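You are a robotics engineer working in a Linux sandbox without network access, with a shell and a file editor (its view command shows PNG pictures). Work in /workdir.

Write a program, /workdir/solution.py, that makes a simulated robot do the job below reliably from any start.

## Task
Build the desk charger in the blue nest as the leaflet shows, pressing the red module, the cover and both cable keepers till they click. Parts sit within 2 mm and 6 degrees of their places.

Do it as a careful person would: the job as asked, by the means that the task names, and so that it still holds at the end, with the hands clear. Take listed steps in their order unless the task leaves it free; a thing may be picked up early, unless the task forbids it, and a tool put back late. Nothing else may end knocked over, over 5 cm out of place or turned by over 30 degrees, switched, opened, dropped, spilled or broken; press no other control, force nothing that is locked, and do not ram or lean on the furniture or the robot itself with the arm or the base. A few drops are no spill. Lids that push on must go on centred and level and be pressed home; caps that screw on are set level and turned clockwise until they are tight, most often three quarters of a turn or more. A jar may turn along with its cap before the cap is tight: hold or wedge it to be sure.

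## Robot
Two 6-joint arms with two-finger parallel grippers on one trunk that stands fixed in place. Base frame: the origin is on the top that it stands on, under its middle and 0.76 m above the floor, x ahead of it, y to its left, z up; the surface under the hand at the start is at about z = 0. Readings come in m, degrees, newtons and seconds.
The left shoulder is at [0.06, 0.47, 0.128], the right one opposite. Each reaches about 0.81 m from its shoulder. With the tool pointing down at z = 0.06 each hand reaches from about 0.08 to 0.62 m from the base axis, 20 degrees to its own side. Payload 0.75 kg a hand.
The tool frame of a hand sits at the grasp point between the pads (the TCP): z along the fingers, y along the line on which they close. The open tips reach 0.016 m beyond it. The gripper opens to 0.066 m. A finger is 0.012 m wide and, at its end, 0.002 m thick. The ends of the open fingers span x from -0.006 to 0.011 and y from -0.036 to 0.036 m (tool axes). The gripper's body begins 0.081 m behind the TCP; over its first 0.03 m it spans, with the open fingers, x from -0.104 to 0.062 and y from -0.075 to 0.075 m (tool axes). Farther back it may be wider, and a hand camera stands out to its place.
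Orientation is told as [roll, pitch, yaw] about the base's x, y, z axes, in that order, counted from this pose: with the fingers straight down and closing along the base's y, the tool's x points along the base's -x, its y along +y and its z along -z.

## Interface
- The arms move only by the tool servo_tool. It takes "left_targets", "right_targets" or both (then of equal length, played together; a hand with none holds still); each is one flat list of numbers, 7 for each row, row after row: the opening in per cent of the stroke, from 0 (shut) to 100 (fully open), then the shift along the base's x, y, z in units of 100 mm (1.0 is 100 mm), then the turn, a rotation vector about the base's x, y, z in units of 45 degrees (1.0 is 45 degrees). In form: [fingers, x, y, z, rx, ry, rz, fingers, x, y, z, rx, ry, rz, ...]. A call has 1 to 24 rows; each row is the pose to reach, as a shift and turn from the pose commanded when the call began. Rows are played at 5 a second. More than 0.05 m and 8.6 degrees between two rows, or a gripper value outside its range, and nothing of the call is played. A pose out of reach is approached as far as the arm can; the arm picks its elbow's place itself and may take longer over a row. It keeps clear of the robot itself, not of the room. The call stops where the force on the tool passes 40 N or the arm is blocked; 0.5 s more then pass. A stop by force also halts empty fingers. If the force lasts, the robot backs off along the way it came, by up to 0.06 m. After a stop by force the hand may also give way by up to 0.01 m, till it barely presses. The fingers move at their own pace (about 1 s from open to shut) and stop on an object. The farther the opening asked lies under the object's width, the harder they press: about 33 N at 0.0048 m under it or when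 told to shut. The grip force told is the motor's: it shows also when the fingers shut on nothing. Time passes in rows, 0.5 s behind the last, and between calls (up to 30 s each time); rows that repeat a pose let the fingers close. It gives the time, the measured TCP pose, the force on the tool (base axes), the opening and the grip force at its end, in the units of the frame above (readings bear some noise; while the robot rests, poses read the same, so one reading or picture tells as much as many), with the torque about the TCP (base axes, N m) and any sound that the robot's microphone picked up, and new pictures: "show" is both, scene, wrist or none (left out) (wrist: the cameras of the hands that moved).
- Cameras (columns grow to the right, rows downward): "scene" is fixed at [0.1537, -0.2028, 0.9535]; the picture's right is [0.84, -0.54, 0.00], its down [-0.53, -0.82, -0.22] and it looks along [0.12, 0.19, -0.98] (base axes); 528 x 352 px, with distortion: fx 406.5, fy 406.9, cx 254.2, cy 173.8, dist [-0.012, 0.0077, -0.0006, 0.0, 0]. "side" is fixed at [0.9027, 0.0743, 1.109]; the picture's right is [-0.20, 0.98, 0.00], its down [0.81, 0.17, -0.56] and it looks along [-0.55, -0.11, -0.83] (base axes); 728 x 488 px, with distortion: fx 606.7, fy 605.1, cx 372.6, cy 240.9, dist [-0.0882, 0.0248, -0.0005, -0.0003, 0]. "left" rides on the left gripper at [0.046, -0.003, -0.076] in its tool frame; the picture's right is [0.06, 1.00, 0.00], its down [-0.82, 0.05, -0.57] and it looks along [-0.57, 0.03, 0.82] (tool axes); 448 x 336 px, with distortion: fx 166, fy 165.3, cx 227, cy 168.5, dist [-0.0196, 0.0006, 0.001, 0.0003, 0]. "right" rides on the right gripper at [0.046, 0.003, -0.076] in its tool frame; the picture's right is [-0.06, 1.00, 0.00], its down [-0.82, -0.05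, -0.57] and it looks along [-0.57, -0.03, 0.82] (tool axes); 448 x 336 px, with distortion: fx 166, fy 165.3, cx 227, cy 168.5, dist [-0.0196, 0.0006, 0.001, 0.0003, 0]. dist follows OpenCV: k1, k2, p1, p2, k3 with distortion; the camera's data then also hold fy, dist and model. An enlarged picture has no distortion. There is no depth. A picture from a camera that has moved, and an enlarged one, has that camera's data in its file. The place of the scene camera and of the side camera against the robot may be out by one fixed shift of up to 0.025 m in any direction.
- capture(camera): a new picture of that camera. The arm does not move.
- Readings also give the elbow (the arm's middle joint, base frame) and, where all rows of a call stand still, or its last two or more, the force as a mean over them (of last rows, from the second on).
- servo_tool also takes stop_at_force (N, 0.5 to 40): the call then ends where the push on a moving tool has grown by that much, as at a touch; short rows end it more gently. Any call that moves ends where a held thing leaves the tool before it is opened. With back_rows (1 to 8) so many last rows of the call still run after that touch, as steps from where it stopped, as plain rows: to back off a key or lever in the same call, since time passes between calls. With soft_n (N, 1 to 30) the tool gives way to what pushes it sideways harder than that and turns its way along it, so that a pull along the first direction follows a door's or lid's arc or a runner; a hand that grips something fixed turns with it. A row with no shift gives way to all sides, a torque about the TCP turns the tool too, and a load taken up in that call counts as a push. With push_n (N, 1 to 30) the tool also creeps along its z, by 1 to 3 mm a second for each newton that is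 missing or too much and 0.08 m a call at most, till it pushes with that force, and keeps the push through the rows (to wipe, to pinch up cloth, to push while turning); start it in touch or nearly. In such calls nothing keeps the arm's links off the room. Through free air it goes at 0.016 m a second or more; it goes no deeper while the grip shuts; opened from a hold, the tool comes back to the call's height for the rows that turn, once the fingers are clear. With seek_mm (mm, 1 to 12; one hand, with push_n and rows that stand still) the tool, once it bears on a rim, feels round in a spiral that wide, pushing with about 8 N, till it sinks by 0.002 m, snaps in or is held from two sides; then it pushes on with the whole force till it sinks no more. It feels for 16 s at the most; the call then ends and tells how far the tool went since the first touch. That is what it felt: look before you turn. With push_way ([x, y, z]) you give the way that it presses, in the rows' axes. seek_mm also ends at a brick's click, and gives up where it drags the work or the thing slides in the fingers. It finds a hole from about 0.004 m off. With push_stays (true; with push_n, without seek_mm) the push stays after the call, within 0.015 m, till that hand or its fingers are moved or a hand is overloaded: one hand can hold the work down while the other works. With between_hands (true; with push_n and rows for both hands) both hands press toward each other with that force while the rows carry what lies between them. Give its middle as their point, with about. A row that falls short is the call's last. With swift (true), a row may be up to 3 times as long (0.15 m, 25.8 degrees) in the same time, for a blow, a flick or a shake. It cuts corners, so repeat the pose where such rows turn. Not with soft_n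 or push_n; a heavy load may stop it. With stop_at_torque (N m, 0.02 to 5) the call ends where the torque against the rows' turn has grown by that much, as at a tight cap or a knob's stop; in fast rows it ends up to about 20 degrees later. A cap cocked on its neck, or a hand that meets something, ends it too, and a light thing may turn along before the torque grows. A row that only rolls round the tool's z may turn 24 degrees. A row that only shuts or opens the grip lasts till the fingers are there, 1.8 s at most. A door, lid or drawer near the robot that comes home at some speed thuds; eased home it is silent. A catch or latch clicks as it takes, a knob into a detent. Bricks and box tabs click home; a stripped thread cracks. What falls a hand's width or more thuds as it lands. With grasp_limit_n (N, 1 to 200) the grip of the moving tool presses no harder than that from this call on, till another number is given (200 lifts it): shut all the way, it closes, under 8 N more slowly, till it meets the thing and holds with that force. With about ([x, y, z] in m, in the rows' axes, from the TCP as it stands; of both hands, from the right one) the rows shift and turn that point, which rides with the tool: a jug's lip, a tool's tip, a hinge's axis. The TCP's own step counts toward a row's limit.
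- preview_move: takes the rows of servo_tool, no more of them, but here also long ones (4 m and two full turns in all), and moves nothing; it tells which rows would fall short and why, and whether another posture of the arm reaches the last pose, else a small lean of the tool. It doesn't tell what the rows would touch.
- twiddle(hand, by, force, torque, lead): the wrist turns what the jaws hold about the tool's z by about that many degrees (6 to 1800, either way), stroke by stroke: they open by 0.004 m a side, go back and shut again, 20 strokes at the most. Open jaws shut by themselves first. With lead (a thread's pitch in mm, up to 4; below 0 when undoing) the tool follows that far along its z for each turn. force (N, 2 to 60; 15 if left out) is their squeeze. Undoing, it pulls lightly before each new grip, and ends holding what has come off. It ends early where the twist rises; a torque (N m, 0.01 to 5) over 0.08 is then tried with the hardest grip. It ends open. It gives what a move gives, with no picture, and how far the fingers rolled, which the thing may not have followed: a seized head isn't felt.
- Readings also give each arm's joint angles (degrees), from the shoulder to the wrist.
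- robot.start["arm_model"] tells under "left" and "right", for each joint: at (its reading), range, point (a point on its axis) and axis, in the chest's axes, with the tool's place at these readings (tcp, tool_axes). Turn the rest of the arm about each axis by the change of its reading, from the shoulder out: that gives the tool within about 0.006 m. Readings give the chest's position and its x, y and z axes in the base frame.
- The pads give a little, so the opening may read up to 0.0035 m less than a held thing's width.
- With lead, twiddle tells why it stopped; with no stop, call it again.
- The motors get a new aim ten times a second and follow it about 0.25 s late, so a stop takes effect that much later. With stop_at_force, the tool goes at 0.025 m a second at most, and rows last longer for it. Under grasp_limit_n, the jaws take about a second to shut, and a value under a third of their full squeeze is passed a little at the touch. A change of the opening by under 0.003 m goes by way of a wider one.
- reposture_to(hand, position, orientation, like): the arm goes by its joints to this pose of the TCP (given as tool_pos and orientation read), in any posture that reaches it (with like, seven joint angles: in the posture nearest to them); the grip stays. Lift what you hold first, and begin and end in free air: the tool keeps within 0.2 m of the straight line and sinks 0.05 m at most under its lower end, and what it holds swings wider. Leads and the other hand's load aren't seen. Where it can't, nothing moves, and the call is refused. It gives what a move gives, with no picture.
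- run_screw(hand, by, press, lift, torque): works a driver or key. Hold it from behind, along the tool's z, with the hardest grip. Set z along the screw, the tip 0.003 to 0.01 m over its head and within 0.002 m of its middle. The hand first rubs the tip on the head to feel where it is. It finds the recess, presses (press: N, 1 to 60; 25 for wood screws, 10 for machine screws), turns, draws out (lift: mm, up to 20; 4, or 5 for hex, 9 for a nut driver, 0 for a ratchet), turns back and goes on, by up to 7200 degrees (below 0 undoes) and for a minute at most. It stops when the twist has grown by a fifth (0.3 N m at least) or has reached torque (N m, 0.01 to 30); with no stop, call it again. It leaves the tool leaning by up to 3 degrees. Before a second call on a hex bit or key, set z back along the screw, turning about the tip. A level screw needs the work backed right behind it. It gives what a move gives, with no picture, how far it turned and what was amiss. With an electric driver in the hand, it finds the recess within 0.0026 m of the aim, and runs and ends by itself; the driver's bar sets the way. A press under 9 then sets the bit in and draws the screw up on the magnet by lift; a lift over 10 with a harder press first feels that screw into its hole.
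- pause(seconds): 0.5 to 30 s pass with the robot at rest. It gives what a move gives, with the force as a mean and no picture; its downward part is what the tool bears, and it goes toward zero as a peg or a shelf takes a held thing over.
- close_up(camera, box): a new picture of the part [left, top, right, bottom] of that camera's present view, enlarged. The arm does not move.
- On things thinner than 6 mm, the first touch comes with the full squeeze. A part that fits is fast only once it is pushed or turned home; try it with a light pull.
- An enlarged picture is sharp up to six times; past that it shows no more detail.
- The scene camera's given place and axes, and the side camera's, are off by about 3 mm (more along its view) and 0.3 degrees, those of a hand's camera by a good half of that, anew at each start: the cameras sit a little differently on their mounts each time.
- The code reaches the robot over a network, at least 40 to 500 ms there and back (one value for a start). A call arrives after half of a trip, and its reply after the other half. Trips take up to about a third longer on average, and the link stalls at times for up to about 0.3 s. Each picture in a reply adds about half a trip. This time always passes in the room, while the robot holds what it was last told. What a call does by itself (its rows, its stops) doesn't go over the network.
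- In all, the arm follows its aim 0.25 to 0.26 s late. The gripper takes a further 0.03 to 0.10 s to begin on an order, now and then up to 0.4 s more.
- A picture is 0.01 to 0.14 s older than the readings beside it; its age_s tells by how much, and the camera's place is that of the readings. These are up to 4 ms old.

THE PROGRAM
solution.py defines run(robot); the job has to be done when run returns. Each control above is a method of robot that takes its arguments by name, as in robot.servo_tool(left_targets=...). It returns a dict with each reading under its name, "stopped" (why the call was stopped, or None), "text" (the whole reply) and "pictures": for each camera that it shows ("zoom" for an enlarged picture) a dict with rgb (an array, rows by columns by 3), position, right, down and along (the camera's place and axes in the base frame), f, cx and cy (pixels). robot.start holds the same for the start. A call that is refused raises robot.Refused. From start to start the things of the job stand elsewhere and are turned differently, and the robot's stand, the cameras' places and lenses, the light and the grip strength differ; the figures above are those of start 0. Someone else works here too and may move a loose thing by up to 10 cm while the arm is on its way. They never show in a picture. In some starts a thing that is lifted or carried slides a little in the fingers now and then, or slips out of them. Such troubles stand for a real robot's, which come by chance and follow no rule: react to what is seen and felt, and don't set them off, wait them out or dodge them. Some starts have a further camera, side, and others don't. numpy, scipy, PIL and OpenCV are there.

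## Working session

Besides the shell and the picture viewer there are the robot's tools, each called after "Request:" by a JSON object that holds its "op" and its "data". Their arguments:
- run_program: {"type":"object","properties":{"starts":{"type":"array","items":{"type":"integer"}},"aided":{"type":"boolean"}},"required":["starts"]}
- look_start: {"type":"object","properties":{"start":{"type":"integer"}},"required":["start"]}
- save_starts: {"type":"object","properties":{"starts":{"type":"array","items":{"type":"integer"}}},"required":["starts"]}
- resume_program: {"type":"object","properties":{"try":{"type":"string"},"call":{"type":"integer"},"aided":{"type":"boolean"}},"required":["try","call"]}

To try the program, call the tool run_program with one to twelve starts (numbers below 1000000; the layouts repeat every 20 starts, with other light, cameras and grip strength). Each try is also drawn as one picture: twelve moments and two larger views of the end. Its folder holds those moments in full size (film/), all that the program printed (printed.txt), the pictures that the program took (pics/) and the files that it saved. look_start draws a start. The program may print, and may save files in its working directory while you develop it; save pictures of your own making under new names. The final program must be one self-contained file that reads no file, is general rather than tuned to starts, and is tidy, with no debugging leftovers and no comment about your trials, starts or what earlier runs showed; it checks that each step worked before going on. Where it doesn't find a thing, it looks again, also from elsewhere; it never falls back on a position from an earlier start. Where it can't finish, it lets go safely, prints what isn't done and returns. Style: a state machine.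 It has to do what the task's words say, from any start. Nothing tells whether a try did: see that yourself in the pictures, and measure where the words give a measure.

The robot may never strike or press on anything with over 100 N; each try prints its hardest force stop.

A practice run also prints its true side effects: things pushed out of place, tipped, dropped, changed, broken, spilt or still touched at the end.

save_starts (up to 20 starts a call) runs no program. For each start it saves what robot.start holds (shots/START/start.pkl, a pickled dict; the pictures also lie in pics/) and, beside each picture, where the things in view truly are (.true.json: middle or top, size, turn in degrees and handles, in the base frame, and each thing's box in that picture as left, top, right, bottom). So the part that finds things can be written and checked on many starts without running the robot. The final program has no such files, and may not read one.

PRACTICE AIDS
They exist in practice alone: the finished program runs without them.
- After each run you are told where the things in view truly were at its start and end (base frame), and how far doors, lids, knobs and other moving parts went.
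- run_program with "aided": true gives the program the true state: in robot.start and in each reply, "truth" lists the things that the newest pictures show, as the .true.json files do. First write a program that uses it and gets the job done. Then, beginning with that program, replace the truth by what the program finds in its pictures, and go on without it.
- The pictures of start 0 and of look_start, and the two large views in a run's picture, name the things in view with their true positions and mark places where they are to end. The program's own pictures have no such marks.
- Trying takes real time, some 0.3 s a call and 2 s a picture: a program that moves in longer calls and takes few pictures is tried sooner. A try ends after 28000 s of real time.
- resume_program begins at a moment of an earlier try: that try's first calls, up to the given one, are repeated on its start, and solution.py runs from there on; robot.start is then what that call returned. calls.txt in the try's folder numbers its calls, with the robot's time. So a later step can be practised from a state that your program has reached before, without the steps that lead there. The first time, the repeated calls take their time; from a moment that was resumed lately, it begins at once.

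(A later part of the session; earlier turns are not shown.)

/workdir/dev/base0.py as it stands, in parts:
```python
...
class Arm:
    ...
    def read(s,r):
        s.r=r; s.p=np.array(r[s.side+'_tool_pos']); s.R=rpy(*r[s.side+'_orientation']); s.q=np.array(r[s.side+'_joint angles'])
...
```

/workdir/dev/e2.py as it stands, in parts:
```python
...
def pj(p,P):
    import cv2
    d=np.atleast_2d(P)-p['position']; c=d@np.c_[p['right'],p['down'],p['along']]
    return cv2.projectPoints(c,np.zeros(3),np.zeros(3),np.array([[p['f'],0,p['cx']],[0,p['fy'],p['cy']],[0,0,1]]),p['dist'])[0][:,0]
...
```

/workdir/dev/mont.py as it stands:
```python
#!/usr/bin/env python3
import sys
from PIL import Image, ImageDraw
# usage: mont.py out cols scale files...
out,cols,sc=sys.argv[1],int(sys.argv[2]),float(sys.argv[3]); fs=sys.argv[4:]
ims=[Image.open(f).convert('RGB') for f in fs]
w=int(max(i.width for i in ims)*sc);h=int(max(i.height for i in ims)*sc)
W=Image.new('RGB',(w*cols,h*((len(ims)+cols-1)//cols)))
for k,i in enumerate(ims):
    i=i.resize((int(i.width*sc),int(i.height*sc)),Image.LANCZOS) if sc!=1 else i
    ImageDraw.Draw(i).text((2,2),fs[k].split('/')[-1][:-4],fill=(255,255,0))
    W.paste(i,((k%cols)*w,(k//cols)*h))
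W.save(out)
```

View /workdir/pics/z.png

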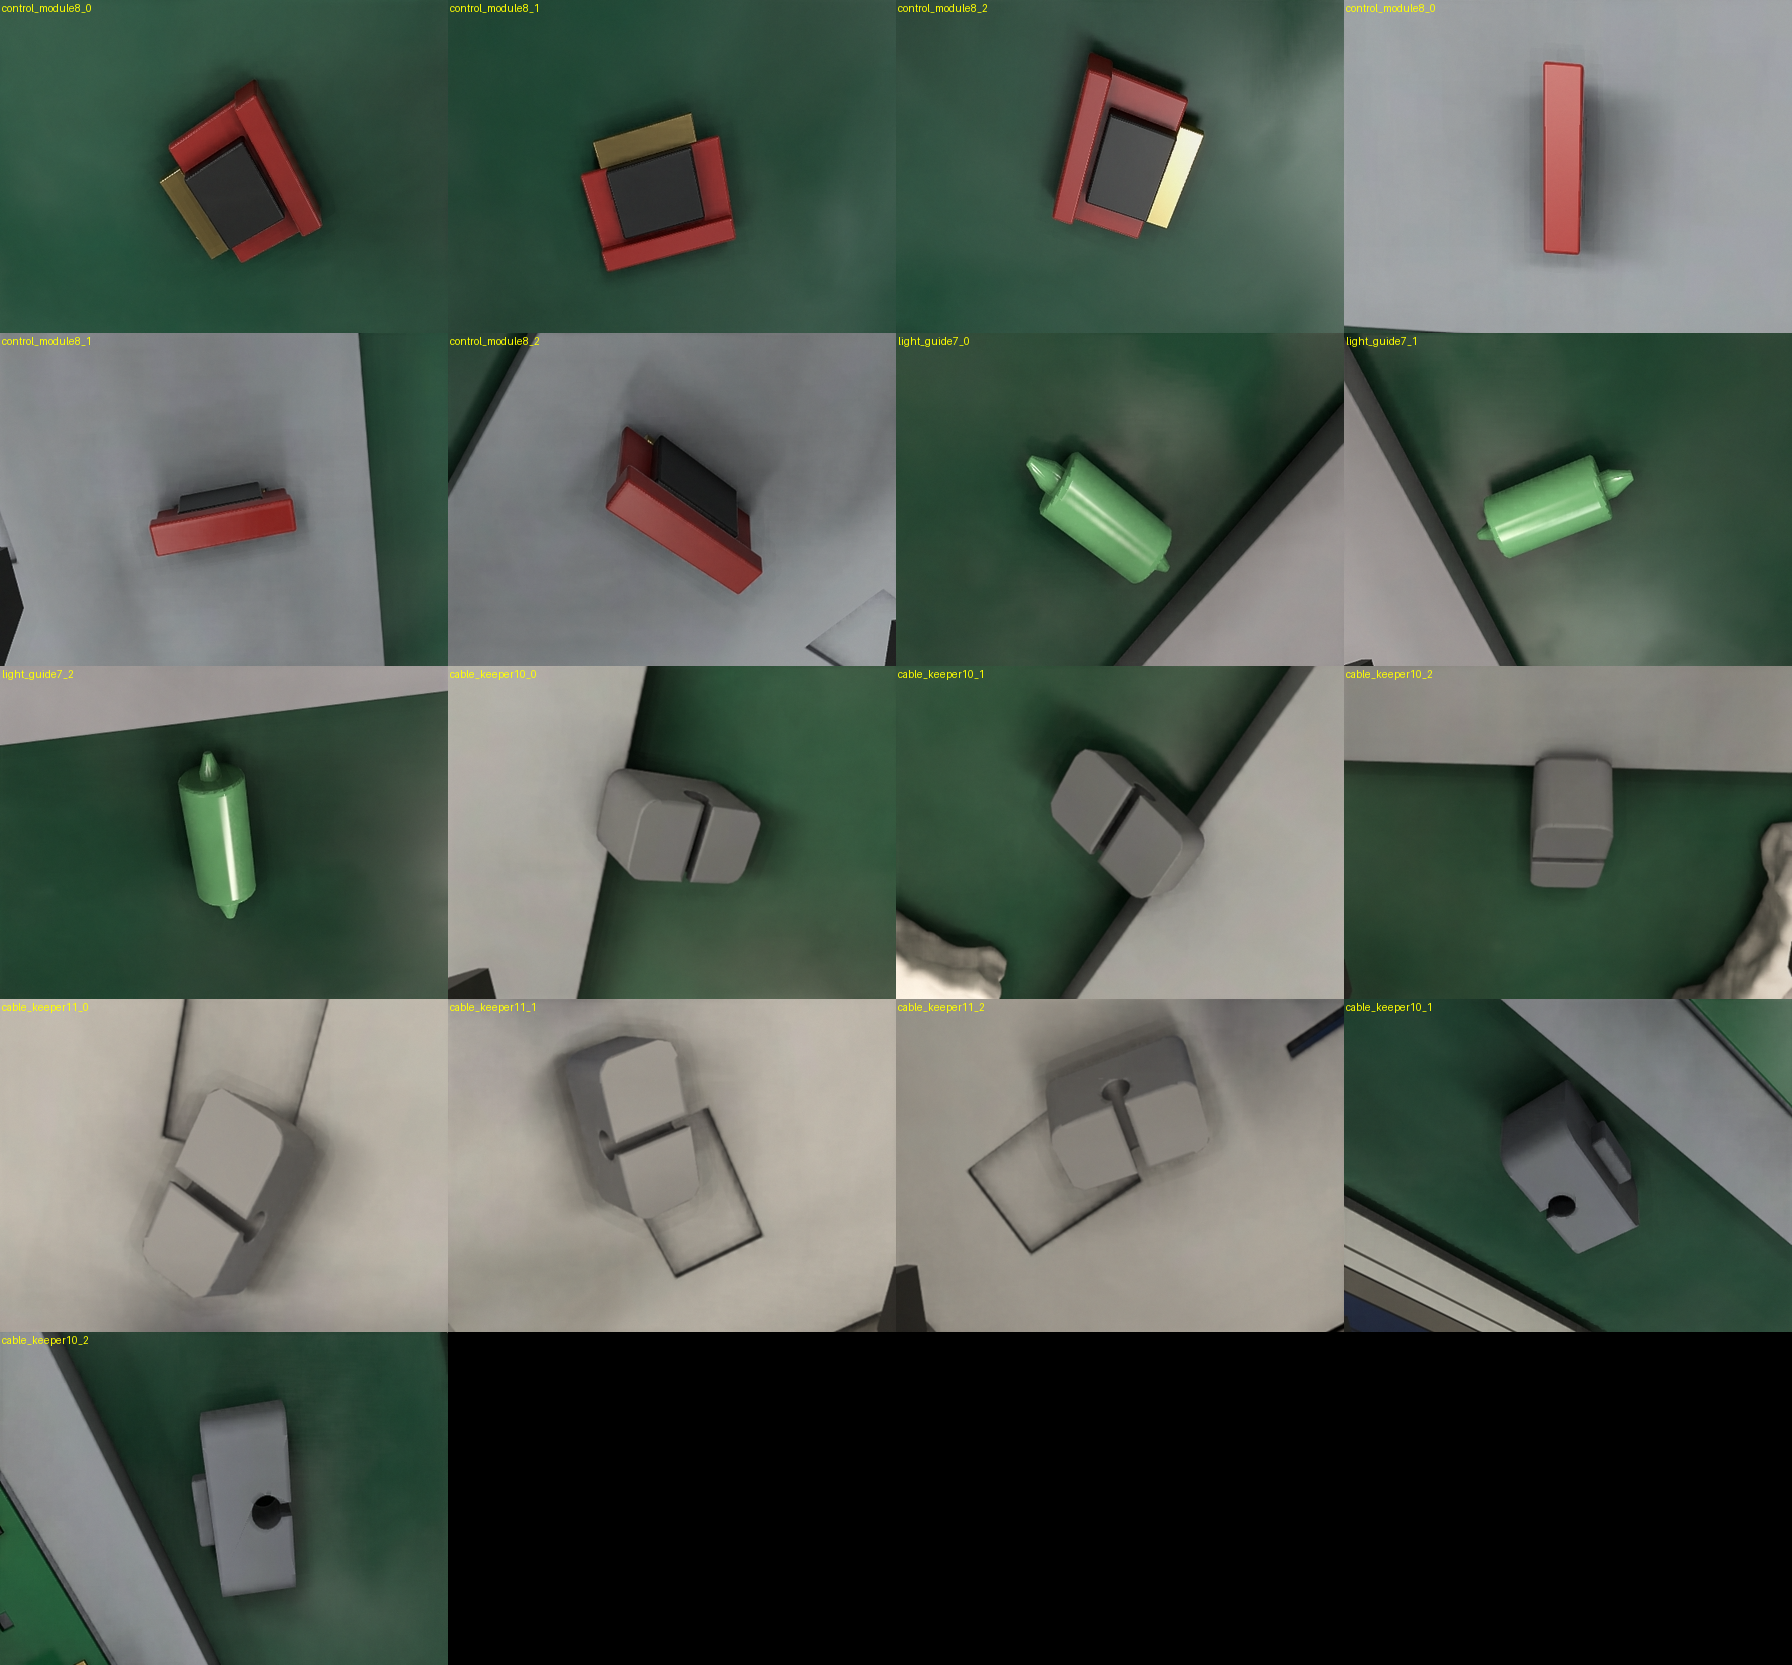

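View /workdir/pics/z2.png

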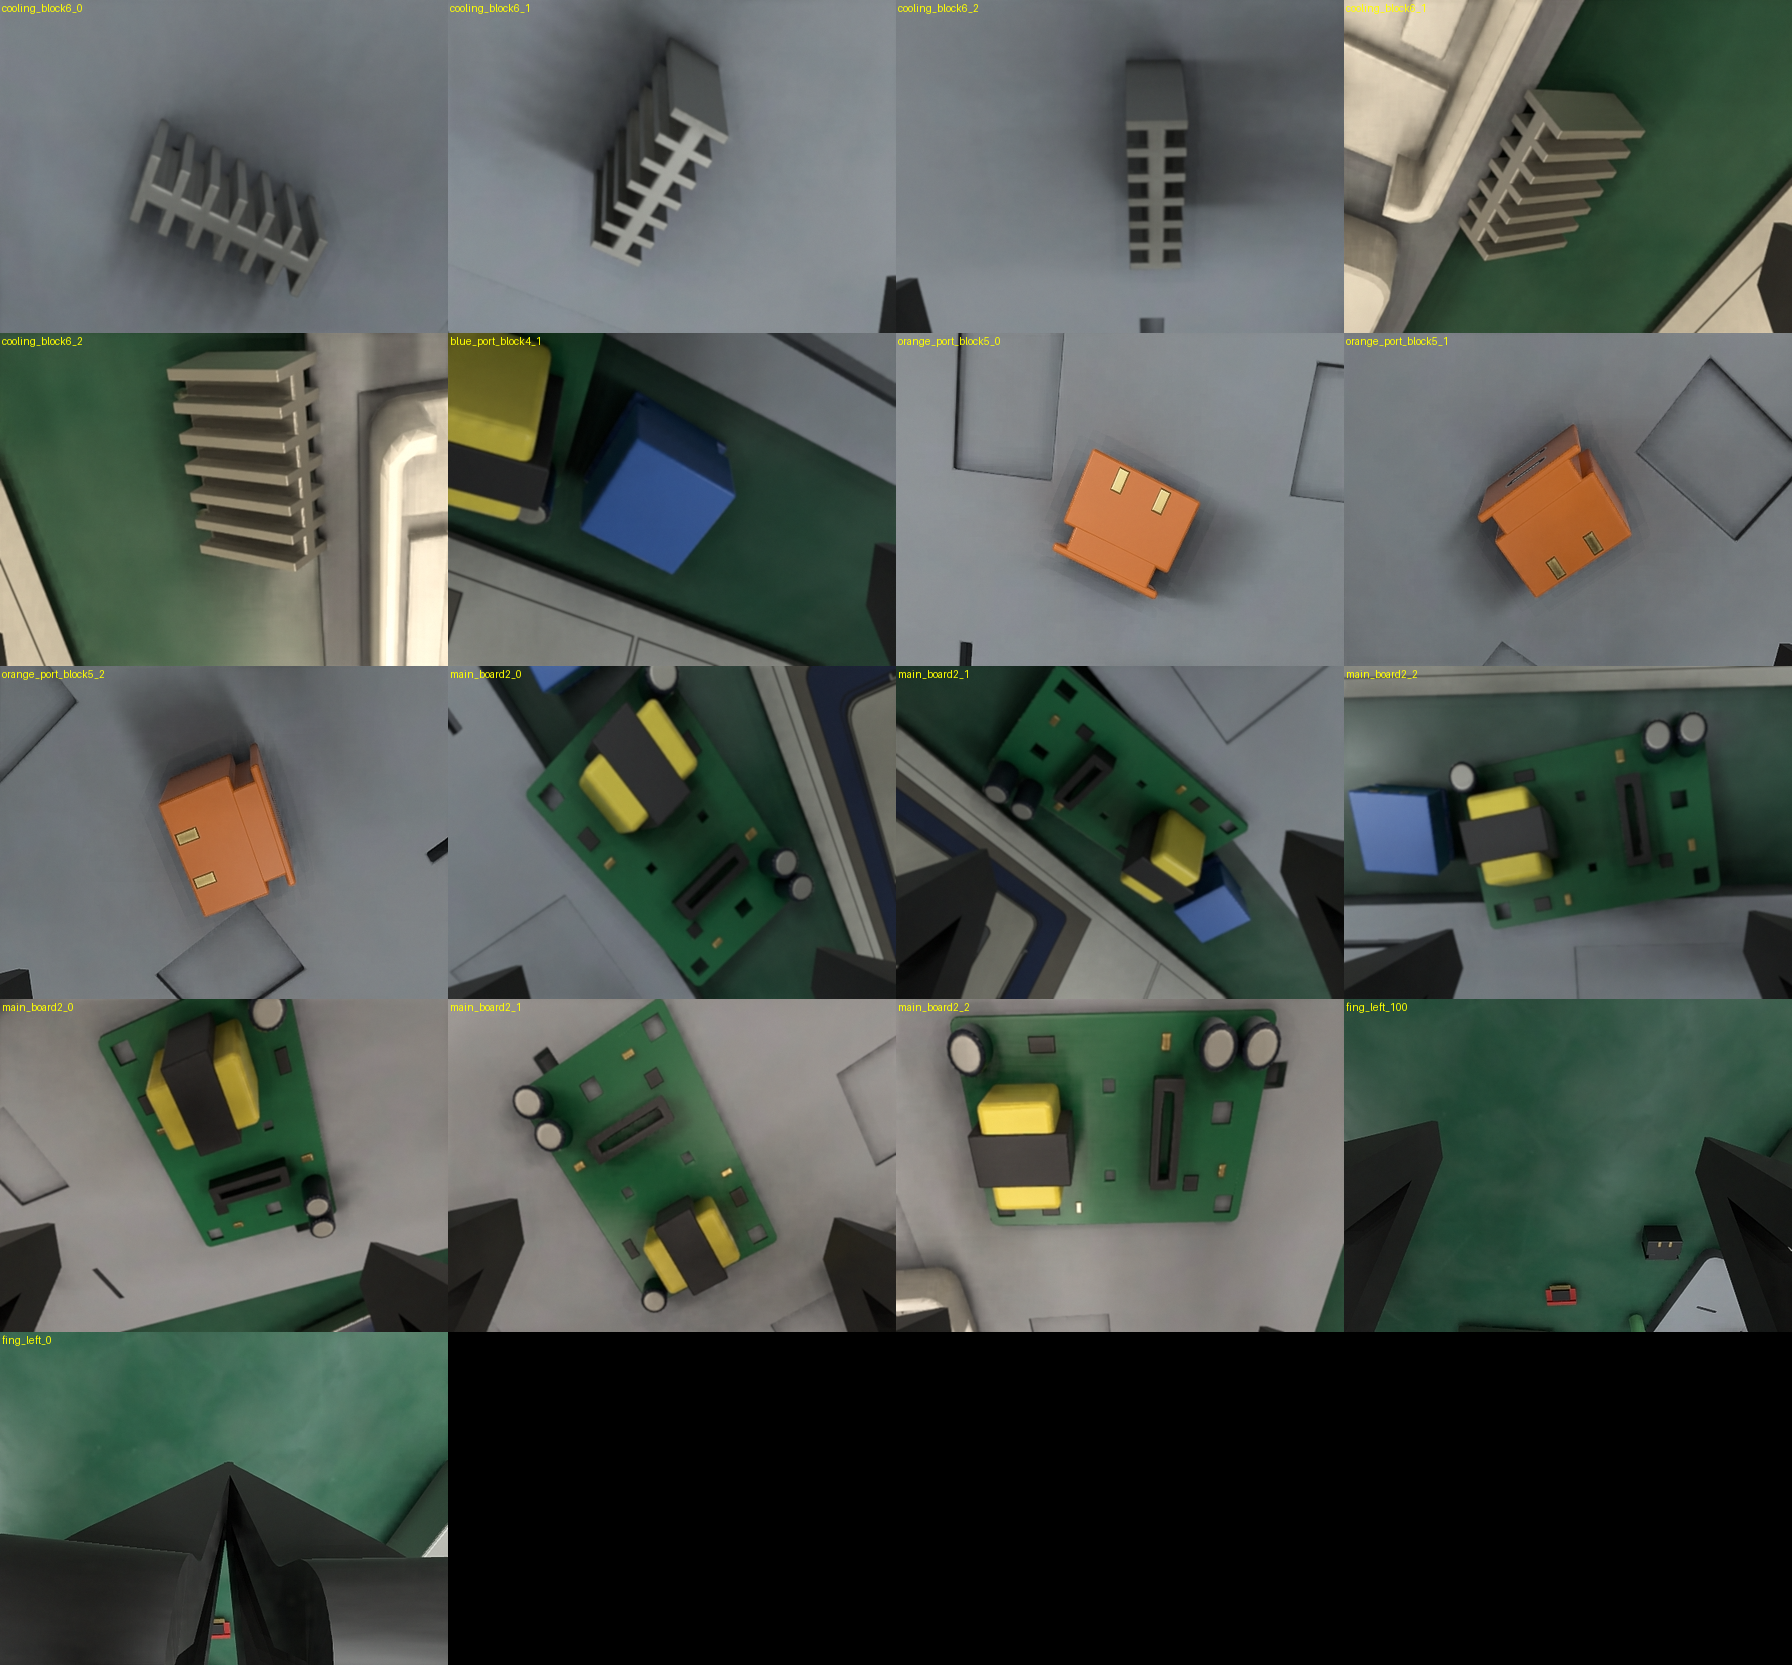

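```bash
mkdir -p /workdir/src; cd /workdir; cat > src/a_geom.py <<'E'
"""Builds the desk charger in the blue nest.

Lengths are in mm and angles in degrees unless said otherwise; a pose is a 4x4 matrix.
"""
import itertools

import cv2
import numpy as np
from scipy.spatial import ConvexHull
from scipy.spatial.transform import Rotation

cv2.setNumThreads(1)

# ---------------------------------------------------------------- poses

X, Y, Z = np.eye(3)
DOWN = np.diag([-1.0, 1.0, -1.0])


def unit(v):
    return v / (np.linalg.norm(v, axis=-1, keepdims=True) + 1e-12)


def rot(vector):
    return Rotation.from_rotvec(vector, degrees=True).as_matrix()


def rotvec(R):
    return Rotation.from_matrix(R).as_rotvec(degrees=True)


def angle(R):
    return float(np.degrees(np.arccos(np.clip((np.trace(R[:3, :3]) - 1) / 2, -1, 1))))


def pose(R=np.eye(3), p=(0, 0, 0)):
    T = np.eye(4)
    T[:3, :3], T[:3, 3] = R, p
    return T


def shift(x, y, z):
    return pose(p=(x, y, z))


def turn(axis, degrees):
    return pose(rot(np.asarray(axis, float) * degrees))


def inv(T):
    return pose(T[:3, :3].T, -T[:3, :3].T @ T[:3, 3])


def apply(T, points):
    return np.asarray(points, float) @ T[:3, :3].T + T[:3, 3]


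def nudged(T, step):
    """T shifted by step[:3] and turned about its origin by step[3:], in the outer frame's axes."""
    return pose(rot(step[3:]) @ T[:3, :3], T[:3, 3] + step[:3])


def gap(A, B):
    """The step that nudges B onto A."""
    return np.r_[A[:3, 3] - B[:3, 3], rotvec(A[:3, :3] @ B[:3, :3].T)]


def aligning(a, b):
    """The least rotation that takes direction a to direction b."""
    axis = np.cross(a, b)
    return rot(unit(axis) * np.degrees(np.arctan2(np.linalg.norm(axis), a @ b)))


def yaw_of(T):
    return float(np.degrees(np.arctan2(T[1, 0], T[0, 0])))


def tilt_of(T):
    return float(np.degrees(np.arccos(np.clip(T[2, 2], -1, 1))))
E
cat > src/b_model.py <<'E'


# ---------------------------------------------------------------- solid models

class Solid:
    """A convex body. Without a colour it is a cut; with paint it only colours what is there."""

    def __init__(self, points, colour, fillet=0.0, paint=False):
        self.points, self.colour, self.fillet, self.paint = np.array(points, float), colour, fillet, paint

    def prepare(self):
        hull = ConvexHull(self.points)
        _, first, face = np.unique(np.round(hull.equations, 3) + 0.0, axis=0, return_index=True, return_inverse=True)
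        self.planes, face = hull.equations[first], face.ravel()
        self.low, self.high = self.points.min(0), self.points.max(0)
        self.triangles = [(corners, face[i]) for i, corners in enumerate(hull.simplices)]
        self.edges = [(*np.delete(corners, k), face[i], face[j])
                      for i, corners in enumerate(hull.simplices)
                      for k, j in enumerate(hull.neighbors[i]) if face[i] < face[j]]

    def holds(self, points):
        near = np.flatnonzero(((points >= self.low - 1e-6) & (points <= self.high + 1e-6)).all(1))
        return near[(points[near] @ self.planes[:, :3].T + self.planes[:, 3] <= 1e-6).all(1)]


def outline(u, v, radius=0.0, steps=4):
    """The corners of a rectangle with rounded corners; a number for u or v is a half width."""
    (u0, u1), (v0, v1) = [(-s, s) if np.isscalar(s) else sorted(s) for s in (u, v)]
    if not radius:
        return np.array([(u1, v1), (u0, v1), (u0, v0), (u1, v0)])
    centres = [(u1 - radius, v1 - radius), (u0 + radius, v1 - radius), (u0 + radius, v0 + radius), (u1 - radius, v0 + radius)]
    return np.array([np.add(c, radius * np.array([np.cos(a), np.sin(a)]))
                     for k, c in enumerate(centres) for a in np.pi / 2 * (k + np.linspace(0, 1, steps + 1))])


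def circle(u, v, radius, steps=20):
    a = np.linspace(0, 2 * np.pi, steps, endpoint=False)
    return np.c_[u + radius * np.cos(a), v + radius * np.sin(a)]


def loft(layers, colour, axis=2, **options):
    """The solid through (outline, height) layers stacked along an axis."""
    return Solid(np.vstack([np.insert(shape, axis, height, axis=1) for shape, height in layers]), colour, **options)


def box(x, y, z, colour, radius=0.0, **options):
    return loft([(outline(x, y, radius), h) for h in ((-z, z) if np.isscalar(z) else z)], colour, **options)


def lathe(x, y, profile, colour, steps=20, **options):
    return loft([(circle(x, y, r, steps), h) for r, h in profile], colour, **options)


class Model:
    """Solids laid over one another in order, with samples of the edges and faces that result."""

    RING = np.radians(np.arange(2.5, 360, 5))

    def __init__(self, solids, spacing, cell):
        self.solids, self.cell = solids, cell
        for solid in solids:
            solid.prepare()
        self.colours = sorted({s.colour for s in solids if s.colour})
        corners = np.vstack([s.points for s in solids if s.colour and not s.paint])
        self.hull = corners[ConvexHull(corners).vertices]
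        self.low, self.high = corners.min(0), corners.max(0)
        self.size = float(np.linalg.norm(self.high - self.low))
        self.middle = (self.low + self.high) / 2
        self.sample_edges(spacing)
        self.sample_faces(spacing * 1.5)
        self.fill_grid()

    def material(self, points):
        """The index of each point's colour, or -1 in the air."""
        found = np.full(len(points), -1, np.int8)
        for solid in self.solids:
            inside = solid.holds(points)
            if solid.paint:
                inside = inside[found[inside] >= 0]
            found[inside] = self.colours.index(solid.colour) if solid.colour else -1
        return found

    def sample_edges(self, spacing):
        rows = []
        for s, solid in enumerate(self.solids):
            for a, b, f, g in solid.edges:
                length = np.linalg.norm(solid.points[a] - solid.points[b])
                count = max(1, round(length / spacing))
                if length > 0.15:
                    rows += [(*(solid.points[a] * (1 - t) + solid.points[b] * t), *(solid.points[b] - solid.points[a]) / length,
                              *solid.planes[f, :3], *solid.planes[g, :3], length / count, solid.fillet, s, a, b, t)
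                             for t in (np.arange(count) + 0.5) / count]
        rows = np.array(rows)
        point, along, u = rows[:, 0:3], rows[:, 3:6], rows[:, 6:9]
        v = np.cross(along, u)

        def around(a):
            return np.cos(a)[..., None] * u[:, None] + np.sin(a)[..., None] * v[:, None]

        ring = self.material((point[:, None] + 0.12 * around(self.RING[None])).reshape(-1, 3)).reshape(len(rows), -1)
        air = ring < 0
        begins, ends = air & ~np.roll(air, 1, 1), air & ~np.roll(air, -1, 1)
        first, last, each = begins.argmax(1), ends.argmax(1), np.arange(len(rows))
        sides = np.c_[ring[each, first - 1], ring[each, (last + 1) % len(self.RING)]]
        bend = air.sum(1) * 5 - 180
        normals = around(np.c_[self.RING[first] + np.radians(87.5), self.RING[last] - np.radians(87.5)])
        crease = (np.abs(bend) > 33) | (sides[:, 0] != sides[:, 1])
        keep = (begins.sum(1) == 1) & (crease | (bend > 7))
        _, once = np.unique(np.round(point[keep] / 0.1), axis=0, return_index=True)
        keep = np.flatnonzero(keep)[np.sort(once)]
        self.point, self.along, self.normals = point[keep], along[keep], normals[keep]
        self.crease, self.convex, self.sides = crease[keep], bend[keep] > 7, sides[keep]
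        self.length = rows[keep, 12]
        self.fillet = rows[keep, 13] * (bend[keep] > 33)
        self.origin = rows[keep, 14:]

    def sample_faces(self, spacing):
        points, normals, faces = [], [], []
        for s, solid in enumerate(self.solids):
            for corners, face in solid.triangles if not solid.paint else ():
                a, b, c = solid.points[corners]
                k = np.arange(int(np.linalg.norm(np.cross(b - a, c - a)) / 2 / spacing ** 2 + 0.7))
                uv = (0.5 + np.outer(k + 1, (0.7548776662, 0.5698402910))) % 1
                uv[uv.sum(1) > 1] = 1 - uv[uv.sum(1) > 1]
                points.append(a + uv @ [b - a, c - a])
                normals.append(np.tile(solid.planes[face, :3] * (1 if solid.colour else -1), (len(k), 1)))
                faces.append(np.full(len(k), s * 1000 + face))
        points, normals, faces = np.vstack(points), np.vstack(normals), np.concatenate(faces)
        inner = self.material(points - 0.05 * normals)
        keep = (inner >= 0) & (self.material(points + 0.05 * normals) < 0)
        self.skin, self.skin_normal, self.skin_colour = points[keep], normals[keep], inner[keep]

    def fill_grid(self):
        shape = np.ceil((self.high - self.low) / self.cell).astype(int) + 2
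        self.corner = self.low - self.cell
        self.grid = np.zeros(shape, bool)
        for solid in self.solids:
            if solid.paint:
                continue
            low = np.clip(((solid.low - self.corner) / self.cell).astype(int), 0, shape - 1)
            high = np.clip(((solid.high - self.corner) / self.cell).astype(int) + 1, 1, shape)
            cells = np.stack(np.mgrid[low[0]:high[0], low[1]:high[1], low[2]:high[2]], -1).reshape(-1, 3)
            for chunk in np.array_split(cells, len(cells) // 50000 + 1):
                self.grid[tuple(chunk[solid.holds(self.corner + (chunk + 0.5) * self.cell)].T)] = bool(solid.colour)

    def filled(self, points):
        cells = ((points - self.corner) / self.cell).astype(np.int32)
        np.clip(cells, 0, np.array(self.grid.shape) - 1, out=cells)
        return self.grid[cells[..., 0], cells[..., 1], cells[..., 2]]

    def hides(self, points, eye):
        """Whether the model lies between each point and the eye, both in the model's frame."""
        ray = unit(eye - points) + 1e-9
        a, b = (self.low - points) / ray, (self.high - points) / ray
        enter = np.maximum(np.minimum(a, b).max(1), 1.5 * self.cell)
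        leave = np.minimum(np.maximum(a, b).min(1), np.linalg.norm(eye - points, axis=1))
        hit = np.zeros(len(points), bool)
        through = np.flatnonzero(leave > enter)
        if len(through):
            span = (leave - enter)[through]
            steps = np.linspace(0, 1, int(np.clip(span.max() / (2 * self.cell), 4, 60)), dtype=np.float32)
            reach = (enter[through, None] + span[:, None] * steps).astype(np.float32)
            path = points[through, None].astype(np.float32) + reach[..., None] * ray[through, None].astype(np.float32)
            hit[through] = self.filled(path).any(1)
        return hit

    def edges_seen(self, eye):
        """The indices of the edge samples that show from the eye, their places, and which are outlines."""
        ray = unit(eye - self.point)
        facing = np.einsum('nkj,nj->nk', self.normals, ray)
        rim = self.convex & ((facing > 0).sum(1) == 1)
        seen = np.flatnonzero(rim | (self.crease & (facing > 0).all(1)))
        normals, ray, rim = self.normals[seen], ray[seen], rim[seen]
        middle = unit(normals.sum(1))
        grazing = unit(np.cross(self.along[seen], ray))
        grazing *= np.sign((grazing * middle).sum(1))[:, None]
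        outward = np.where(rim[:, None], grazing, middle)
        depth = 1 / np.maximum((middle * normals[:, 0]).sum(1), 0.3)
        points = self.point[seen] + self.fillet[seen, None] * (outward - middle * depth[:, None])
        clear = ~self.hides(self.point[seen] + self.cell * outward, eye)
        return seen[clear], points[clear], rim[clear], outward[clear]

    def faces_seen(self, eye):
        seen = np.flatnonzero((self.skin_normal * unit(eye - self.skin)).sum(1) > 0.2)
        return seen[~self.hides(self.skin[seen] + self.cell * self.skin_normal[seen], eye)]
E
cat > dev/lab.py <<'E'
import sys,pickle,glob,time,json,os
from PIL import Image
import numpy as np
np.set_printoptions(precision=3,suppress=True,linewidth=170)
def src(*names):
    return ''.join(open(f).read() for f in sorted(glob.glob('/workdir/src/*.py')) if not names or os.path.basename(f)[0] in names)
def logs(pat):
    out=[]
    for d in sorted(glob.glob('/workdir/runs/'+pat)):
        if not os.path.exists(d+'/log.pkl'): continue
        for e in pickle.load(open(d+'/log.pkl','rb')):
            e['dir']=d; e['run']=os.path.basename(d); out.append(e)
    return out
def pic_of(e):
    return dict(e['cam'],rgb=np.array(Image.open(f"{e['dir']}/{e['name']}.png").convert('RGB')))
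def sheet(ims,cols,out='/workdir/pics/z.png'):
    h=max(i.shape[0] for i in ims); w=max(i.shape[1] for i in ims)
    W=np.zeros((h*((len(ims)+cols-1)//cols),w*cols,3),np.uint8)
    for k,i in enumerate(ims): W[k//cols*h:k//cols*h+i.shape[0],k%cols*w:k%cols*w+i.shape[1]]=i
    Image.fromarray(W).save(out)
E
cd runs; ../dev/mont.py ../pics/z.png 4 1 007_start{0,3,8}/lower*.png 007_start{0,8}/top*.png 007_start14/assembly_nest0_[0-4].png
```

```text
(no output)
```

View /workdir/pics/z.png

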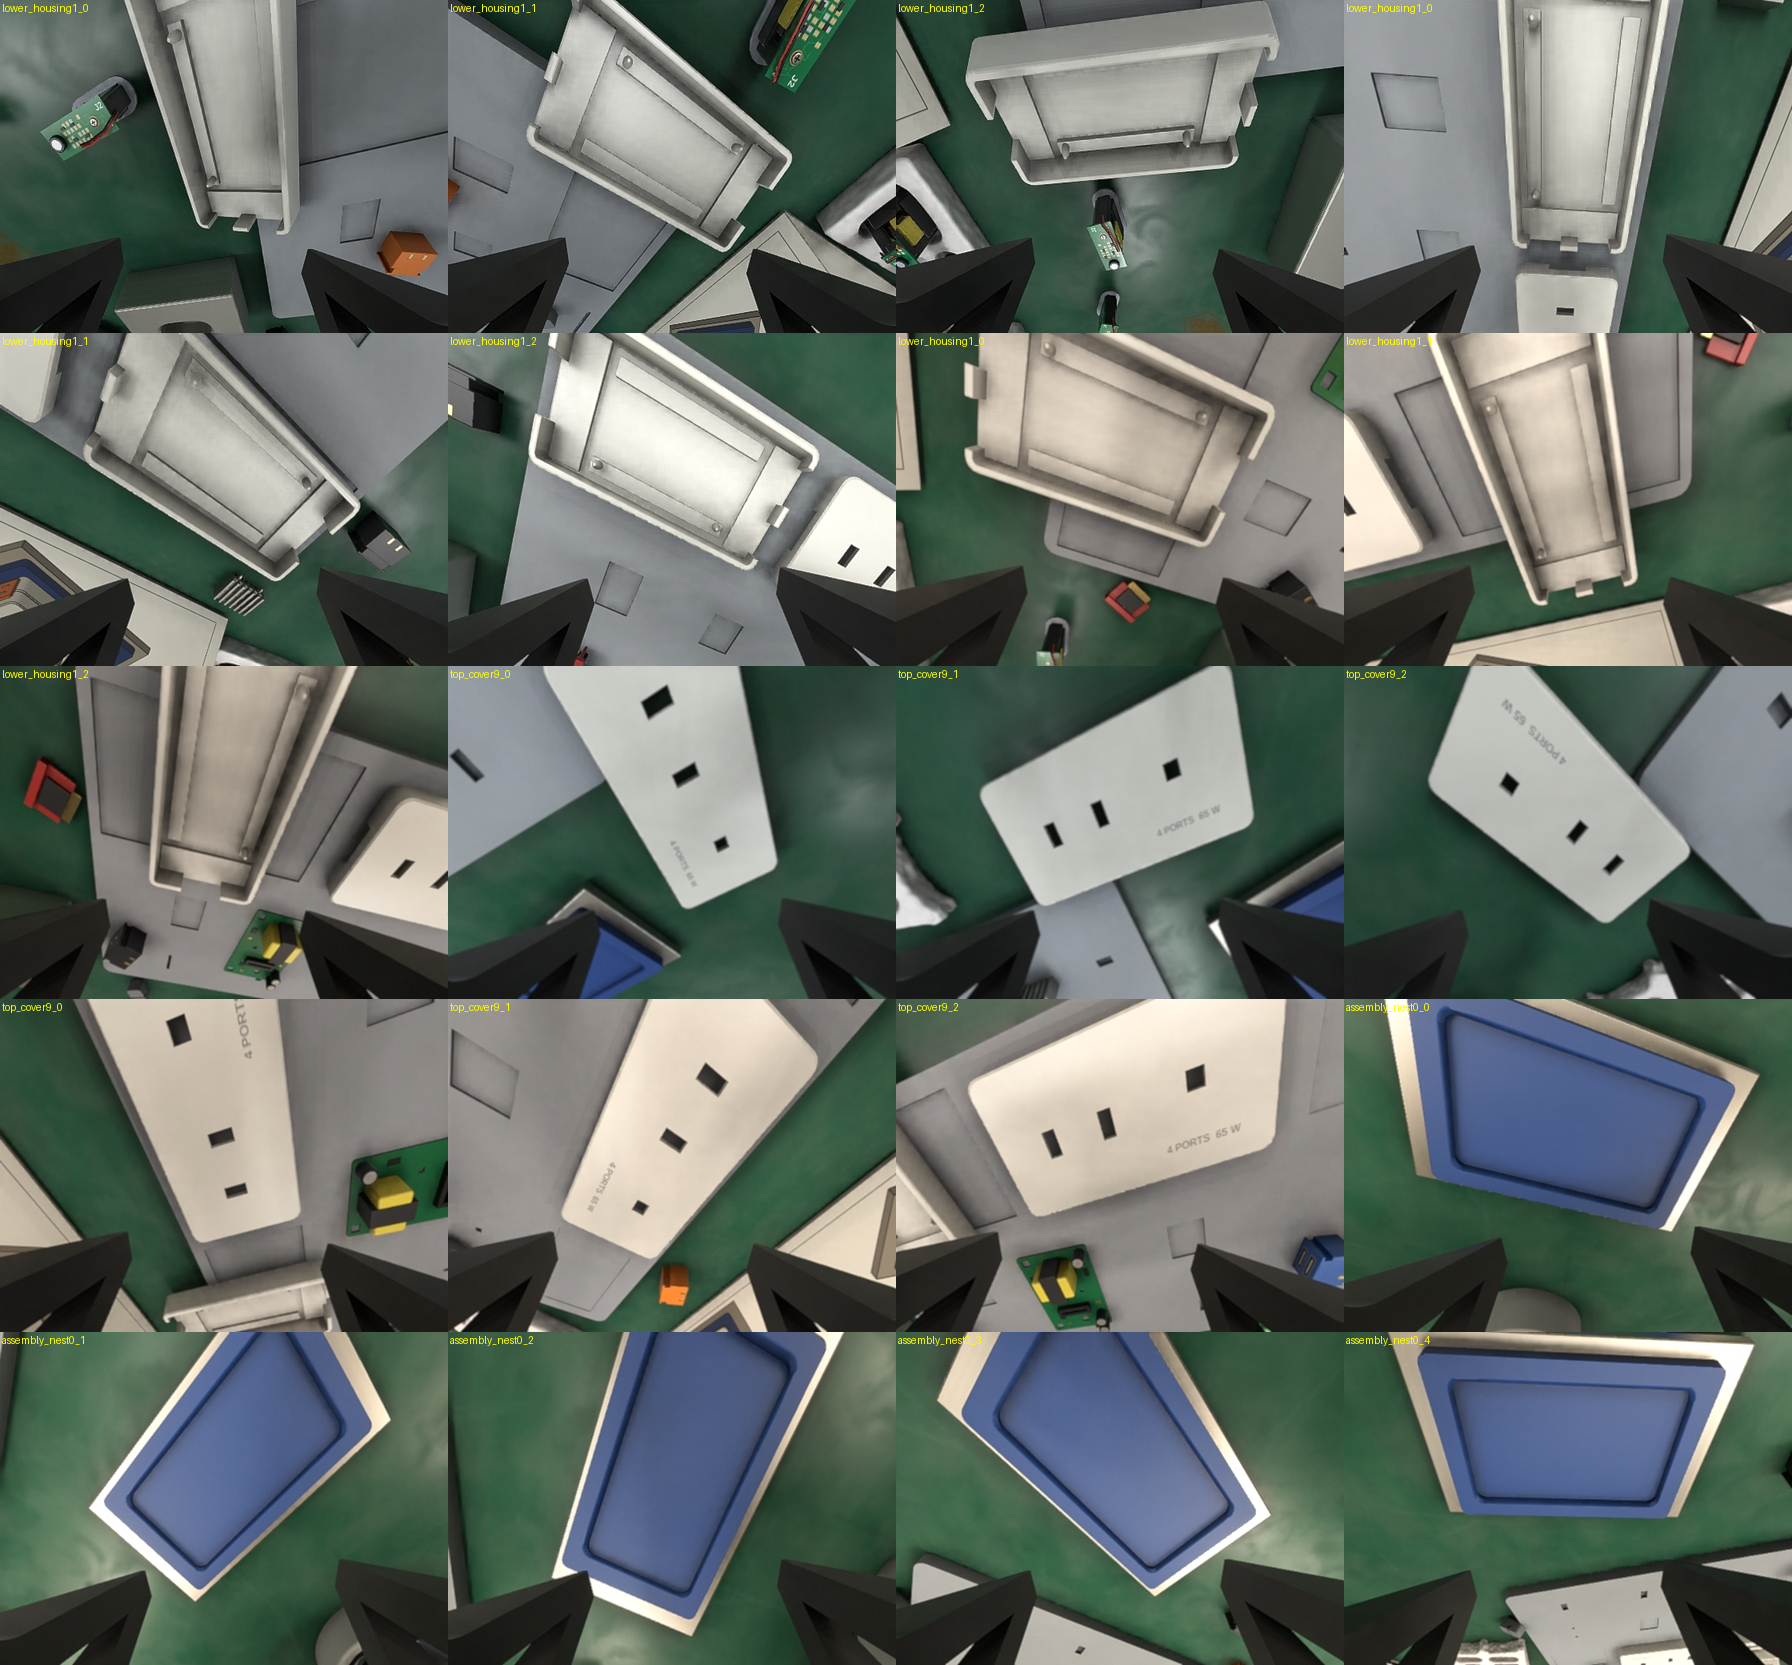

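```bash
cd /workdir; cat > src/d_fit.py <<'E'


# ---------------------------------------------------------------- pictures and pose fitting

def camera_pose(picture):
    u, _, vt = np.linalg.svd(np.c_[picture['right'], picture['down'], picture['along']])
    return pose(u @ vt, np.array(picture['position']) * 1000)


class View:
    """An undistorted picture, the pose of its camera, and the things that may stand in the way."""

    def __init__(self, picture, camera, blockers=()):
        self.rgb = cv2.GaussianBlur(picture['rgb'].astype(np.float32), (0, 0), 0.8)
        self.f, self.centre = picture['f'], np.array([picture['cx'], picture['cy']])
        self.shape = np.array(self.rgb.shape[1::-1])
        self.camera, self.blockers = camera, list(blockers)
        self.dx = cv2.Scharr(self.rgb, cv2.CV_32F, 1, 0, scale=1 / 32)
        self.dy = cv2.Scharr(self.rgb, cv2.CV_32F, 0, 1, scale=1 / 32)

    def project(self, points):
        local = apply(inv(self.camera), points)
        depth = np.maximum(local[..., 2:], 1.0)
        return local[..., :2] / depth * self.f + self.centre, depth[..., 0]

    def ray(self, pixels):
        pixels = np.asarray(pixels, float)
        return unit(np.insert((pixels - self.centre) / self.f, 2, 1.0, axis=-1) @ self.camera[:3, :3].T)

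    def on_level(self, pixels, height):
        ray = self.ray(pixels)
        return self.camera[:3, 3] + ray * ((height - self.camera[2, 3]) / np.minimum(ray[..., 2:], -0.05))

    def inside(self, pixels, margin=3):
        return ((pixels > margin) & (pixels < self.shape - 1 - margin)).all(-1)

    def free(self, points):
        """Which points lie in the picture and behind none of the blockers."""
        free = self.inside(self.project(points)[0])
        for model, T in self.blockers:
            back = inv(T)
            free[free] = ~model.hides(apply(back, points[free]), apply(back, self.camera[:3, 3]))
        return free

    def sample(self, image, pixels):
        flat = pixels.reshape(-1, pixels.shape[-2], 2).astype(np.float32)
        values = cv2.remap(image, flat, None, cv2.INTER_LINEAR, borderMode=cv2.BORDER_REPLICATE)
        return values.reshape(*pixels.shape[:-1], -1)


class Contour:
    """The edges of a model that show in one view."""

    def __init__(self, view, model, T, most=500):
        self.view, self.model = view, model
        index, points, rim, outward = model.edges_seen(apply(inv(T), view.camera[:3, 3]))
        keep = np.flatnonzero(view.free(apply(T, points + 0.5 * outward)))
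        self.share = len(keep) / max(len(points), 1)
        keep = keep[np.linspace(0, len(keep) - 1, min(most, len(keep))).astype(int)]
        self.index, self.points, self.rim, self.outward = index[keep], points[keep], rim[keep], outward[keep]

    def lay(self, T):
        """Projects the edges; slope tells how far each one moves across itself for a step of the pose."""
        view, world = self.view, apply(T, self.points)
        self.pixels, depth = view.project(world)
        along = view.project(world + 0.1 * self.model.along[self.index] @ T[:3, :3].T)[0] - self.pixels
        self.scale = view.f / depth
        self.weight = np.minimum(np.linalg.norm(along, axis=1) * 10 / self.scale, 1) * self.model.length[self.index]
        self.weight /= max(self.weight.mean(), 1e-9)
        self.across = unit(along) @ [[0, 1], [-1, 0]]
        out = view.project(world + 0.1 * self.outward @ T[:3, :3].T)[0] - self.pixels
        self.across *= np.where((out * self.across).sum(1) < 0, -1, 1)[:, None]
        local = np.c_[self.across, -(self.across * (self.pixels - view.centre)).sum(1) / view.f] * self.scale[:, None]
        push = local @ view.camera[:3, :3].T
        self.slope = np.c_[push, np.radians(np.cross(world - T[:3, 3], push))]

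    def search(self, reach):
        """Finds the picture's edges on short lines across the model's."""
        steps = np.arange(-reach, reach + 1.0)
        lines = self.pixels[:, None] + self.across[:, None] * steps[:, None]
        dx, dy = self.view.sample(self.view.dx, lines), self.view.sample(self.view.dy, lines)
        a, b = self.across[:, None, :1].astype(np.float32), self.across[:, None, 1:].astype(np.float32)
        across, along = ((dx * a + dy * b) ** 2).sum(2), ((dy * a - dx * b) ** 2).sum(2)
        size = np.sqrt(across)
        low, mid, high = size[:, :-2], size[:, 1:-1], size[:, 2:]
        peak = (mid > low) & (mid >= high)
        self.offset = steps[1:-1] + peak * 0.5 * (high - low) / np.maximum(2 * mid - low - high, 1e-6)
        sharp = (across / (across + along + 1e-6))[:, 1:-1] ** 6
        self.strength = peak * sharp * mid ** 2 / (mid ** 2 + 3.5 ** 2)
        self.pull = self.strength * np.sqrt(np.minimum(mid, 40) / 10 + 0.2)

    def residual(self, moved, width):
        miss = self.offset - moved[:, None]
        vote = self.pull * np.exp(-0.5 * (miss / width) ** 2)
        total = vote.sum(1)
        return (vote * miss).sum(1) / (total + 1e-9), self.weight * total / (total + 0.25)

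    def support(self, width=1.2):
        return (self.strength * np.exp(-0.5 * (self.offset / width) ** 2)).max(1)


def fit(model, T, views, widths=(5, 3, 1.6, 1.0), prior=None, most=500):
    """Moves a pose till the model's edges lie on the pictures'.

    widths: how far off, in pixels, an edge may be in each round.
    prior: a pose and the 6x6 information that holds the result near it.
    Returns the pose, the share of edges found, and the information in the pictures.
    """
    info, contours = np.zeros((6, 6)), []
    for width in widths:
        contours = [c for c in (Contour(view, model, T, most) for view in views) if len(c.index) > 5]
        if not contours:
            return T, 0.0, info
        for c in contours:
            c.lay(T)
            c.search(int(3 * width) + 2)
        step = np.zeros(6)
        for _ in range(5):
            info, force = np.zeros((6, 6)), np.zeros(6)
            for c in contours:
                miss, weight = c.residual(c.slope @ step, width)
                weight = weight * min(1.0, 60 / len(miss)) / (0.5 * width) ** 2
                info += (c.slope.T * weight) @ c.slope
                force += c.slope.T @ (weight * miss)
            stiffness = info + 0.02 * np.eye(6)
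            if prior is not None:
                stiffness, force = stiffness + prior[1], force + prior[1] @ (gap(prior[0], T) - step)
            step += np.linalg.solve(stiffness, force)
        T = nudged(T, step)
    for c in contours:
        c.lay(T)
        c.search(4)
    found = sum(c.support() @ c.weight for c in contours) / sum(c.weight.sum() for c in contours)
    return T, float(found), info
E
cat >> dev/lab.py <<'E'
def draw(view,model,T,label='',k=1,base=None):
    import cv2
    g=sys.modules['__main__'].__dict__
    im=np.clip(view.rgb,0,255).astype(np.uint8) if base is None else base
    if k!=1 and base is None: im=cv2.resize(im,None,fx=k,fy=k,interpolation=cv2.INTER_CUBIC)
    c=g['Contour'](view,model,T,3000)
    if len(c.index)>3:
        c.lay(T); c.search(4); s=c.support()
        for p,v in zip((c.pixels+0.5)*k-0.5,s):
            x,y=int(round(p[0])),int(round(p[1]))
            if 0<=x<im.shape[1] and 0<=y<im.shape[0]: im[y,x]=(0,255,255) if v>0.35 else (255,0,255)
    if label: cv2.putText(im,label,(3,12),0,0.4,(255,255,0))
    return im
def ortho(view,T,z,xr,yr,s,grid=10):
    import cv2
    g=sys.modules['__main__'].__dict__
    xs=np.arange(-xr*s,xr*s+1)/s; ys=-np.arange(-yr*s,yr*s+1)/s
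    Xg,Yg=np.meshgrid(xs,ys)
    uv=view.project(g['apply'](T,np.dstack([Xg,Yg,0*Xg+z])))[0].astype('f4')
    im=np.clip(cv2.remap(view.rgb,uv,None,cv2.INTER_CUBIC),0,255).astype(np.uint8)
    for x in range(-(xr//grid)*grid,xr+1,grid):
        im[::4,int((x+xr)*s)]=(255,0,0); cv2.putText(im,str(x),(int((x+xr)*s)+1,10),0,0.33,(255,255,0))
    for y in range(-(yr//grid)*grid,yr+1,grid):
        im[int((yr-y)*s),::4]=(255,0,0); cv2.putText(im,str(y),(1,int((yr-y)*s)-1),0,0.33,(255,255,0))
    return im
def truth_pose(t):
    g=sys.modules['__main__'].__dict__
    return g['pose'](g['rot']([0,0,t['yaw']]),np.array(t['centre'])*1000)
E
cat > /tmp/t.py <<'E'
sys_=__import__('sys'); sys_.path.insert(0,'/workdir/dev')
from lab import *
exec(src('a','b','d'))
E=[e for e in logs('007_start14') if e['name'].startswith('assembly')]
ims=[]
for e in E[:6]:
    p=pic_of(e); v=View(p,camera_pose(p)); T=truth_pose(e['truth']); T[2,3]=0
    ims.append(ortho(v,T,21,90,55,3.3))
sheet(ims,3)
E
python3 /tmp/t.py
```

```text
(no output)
```

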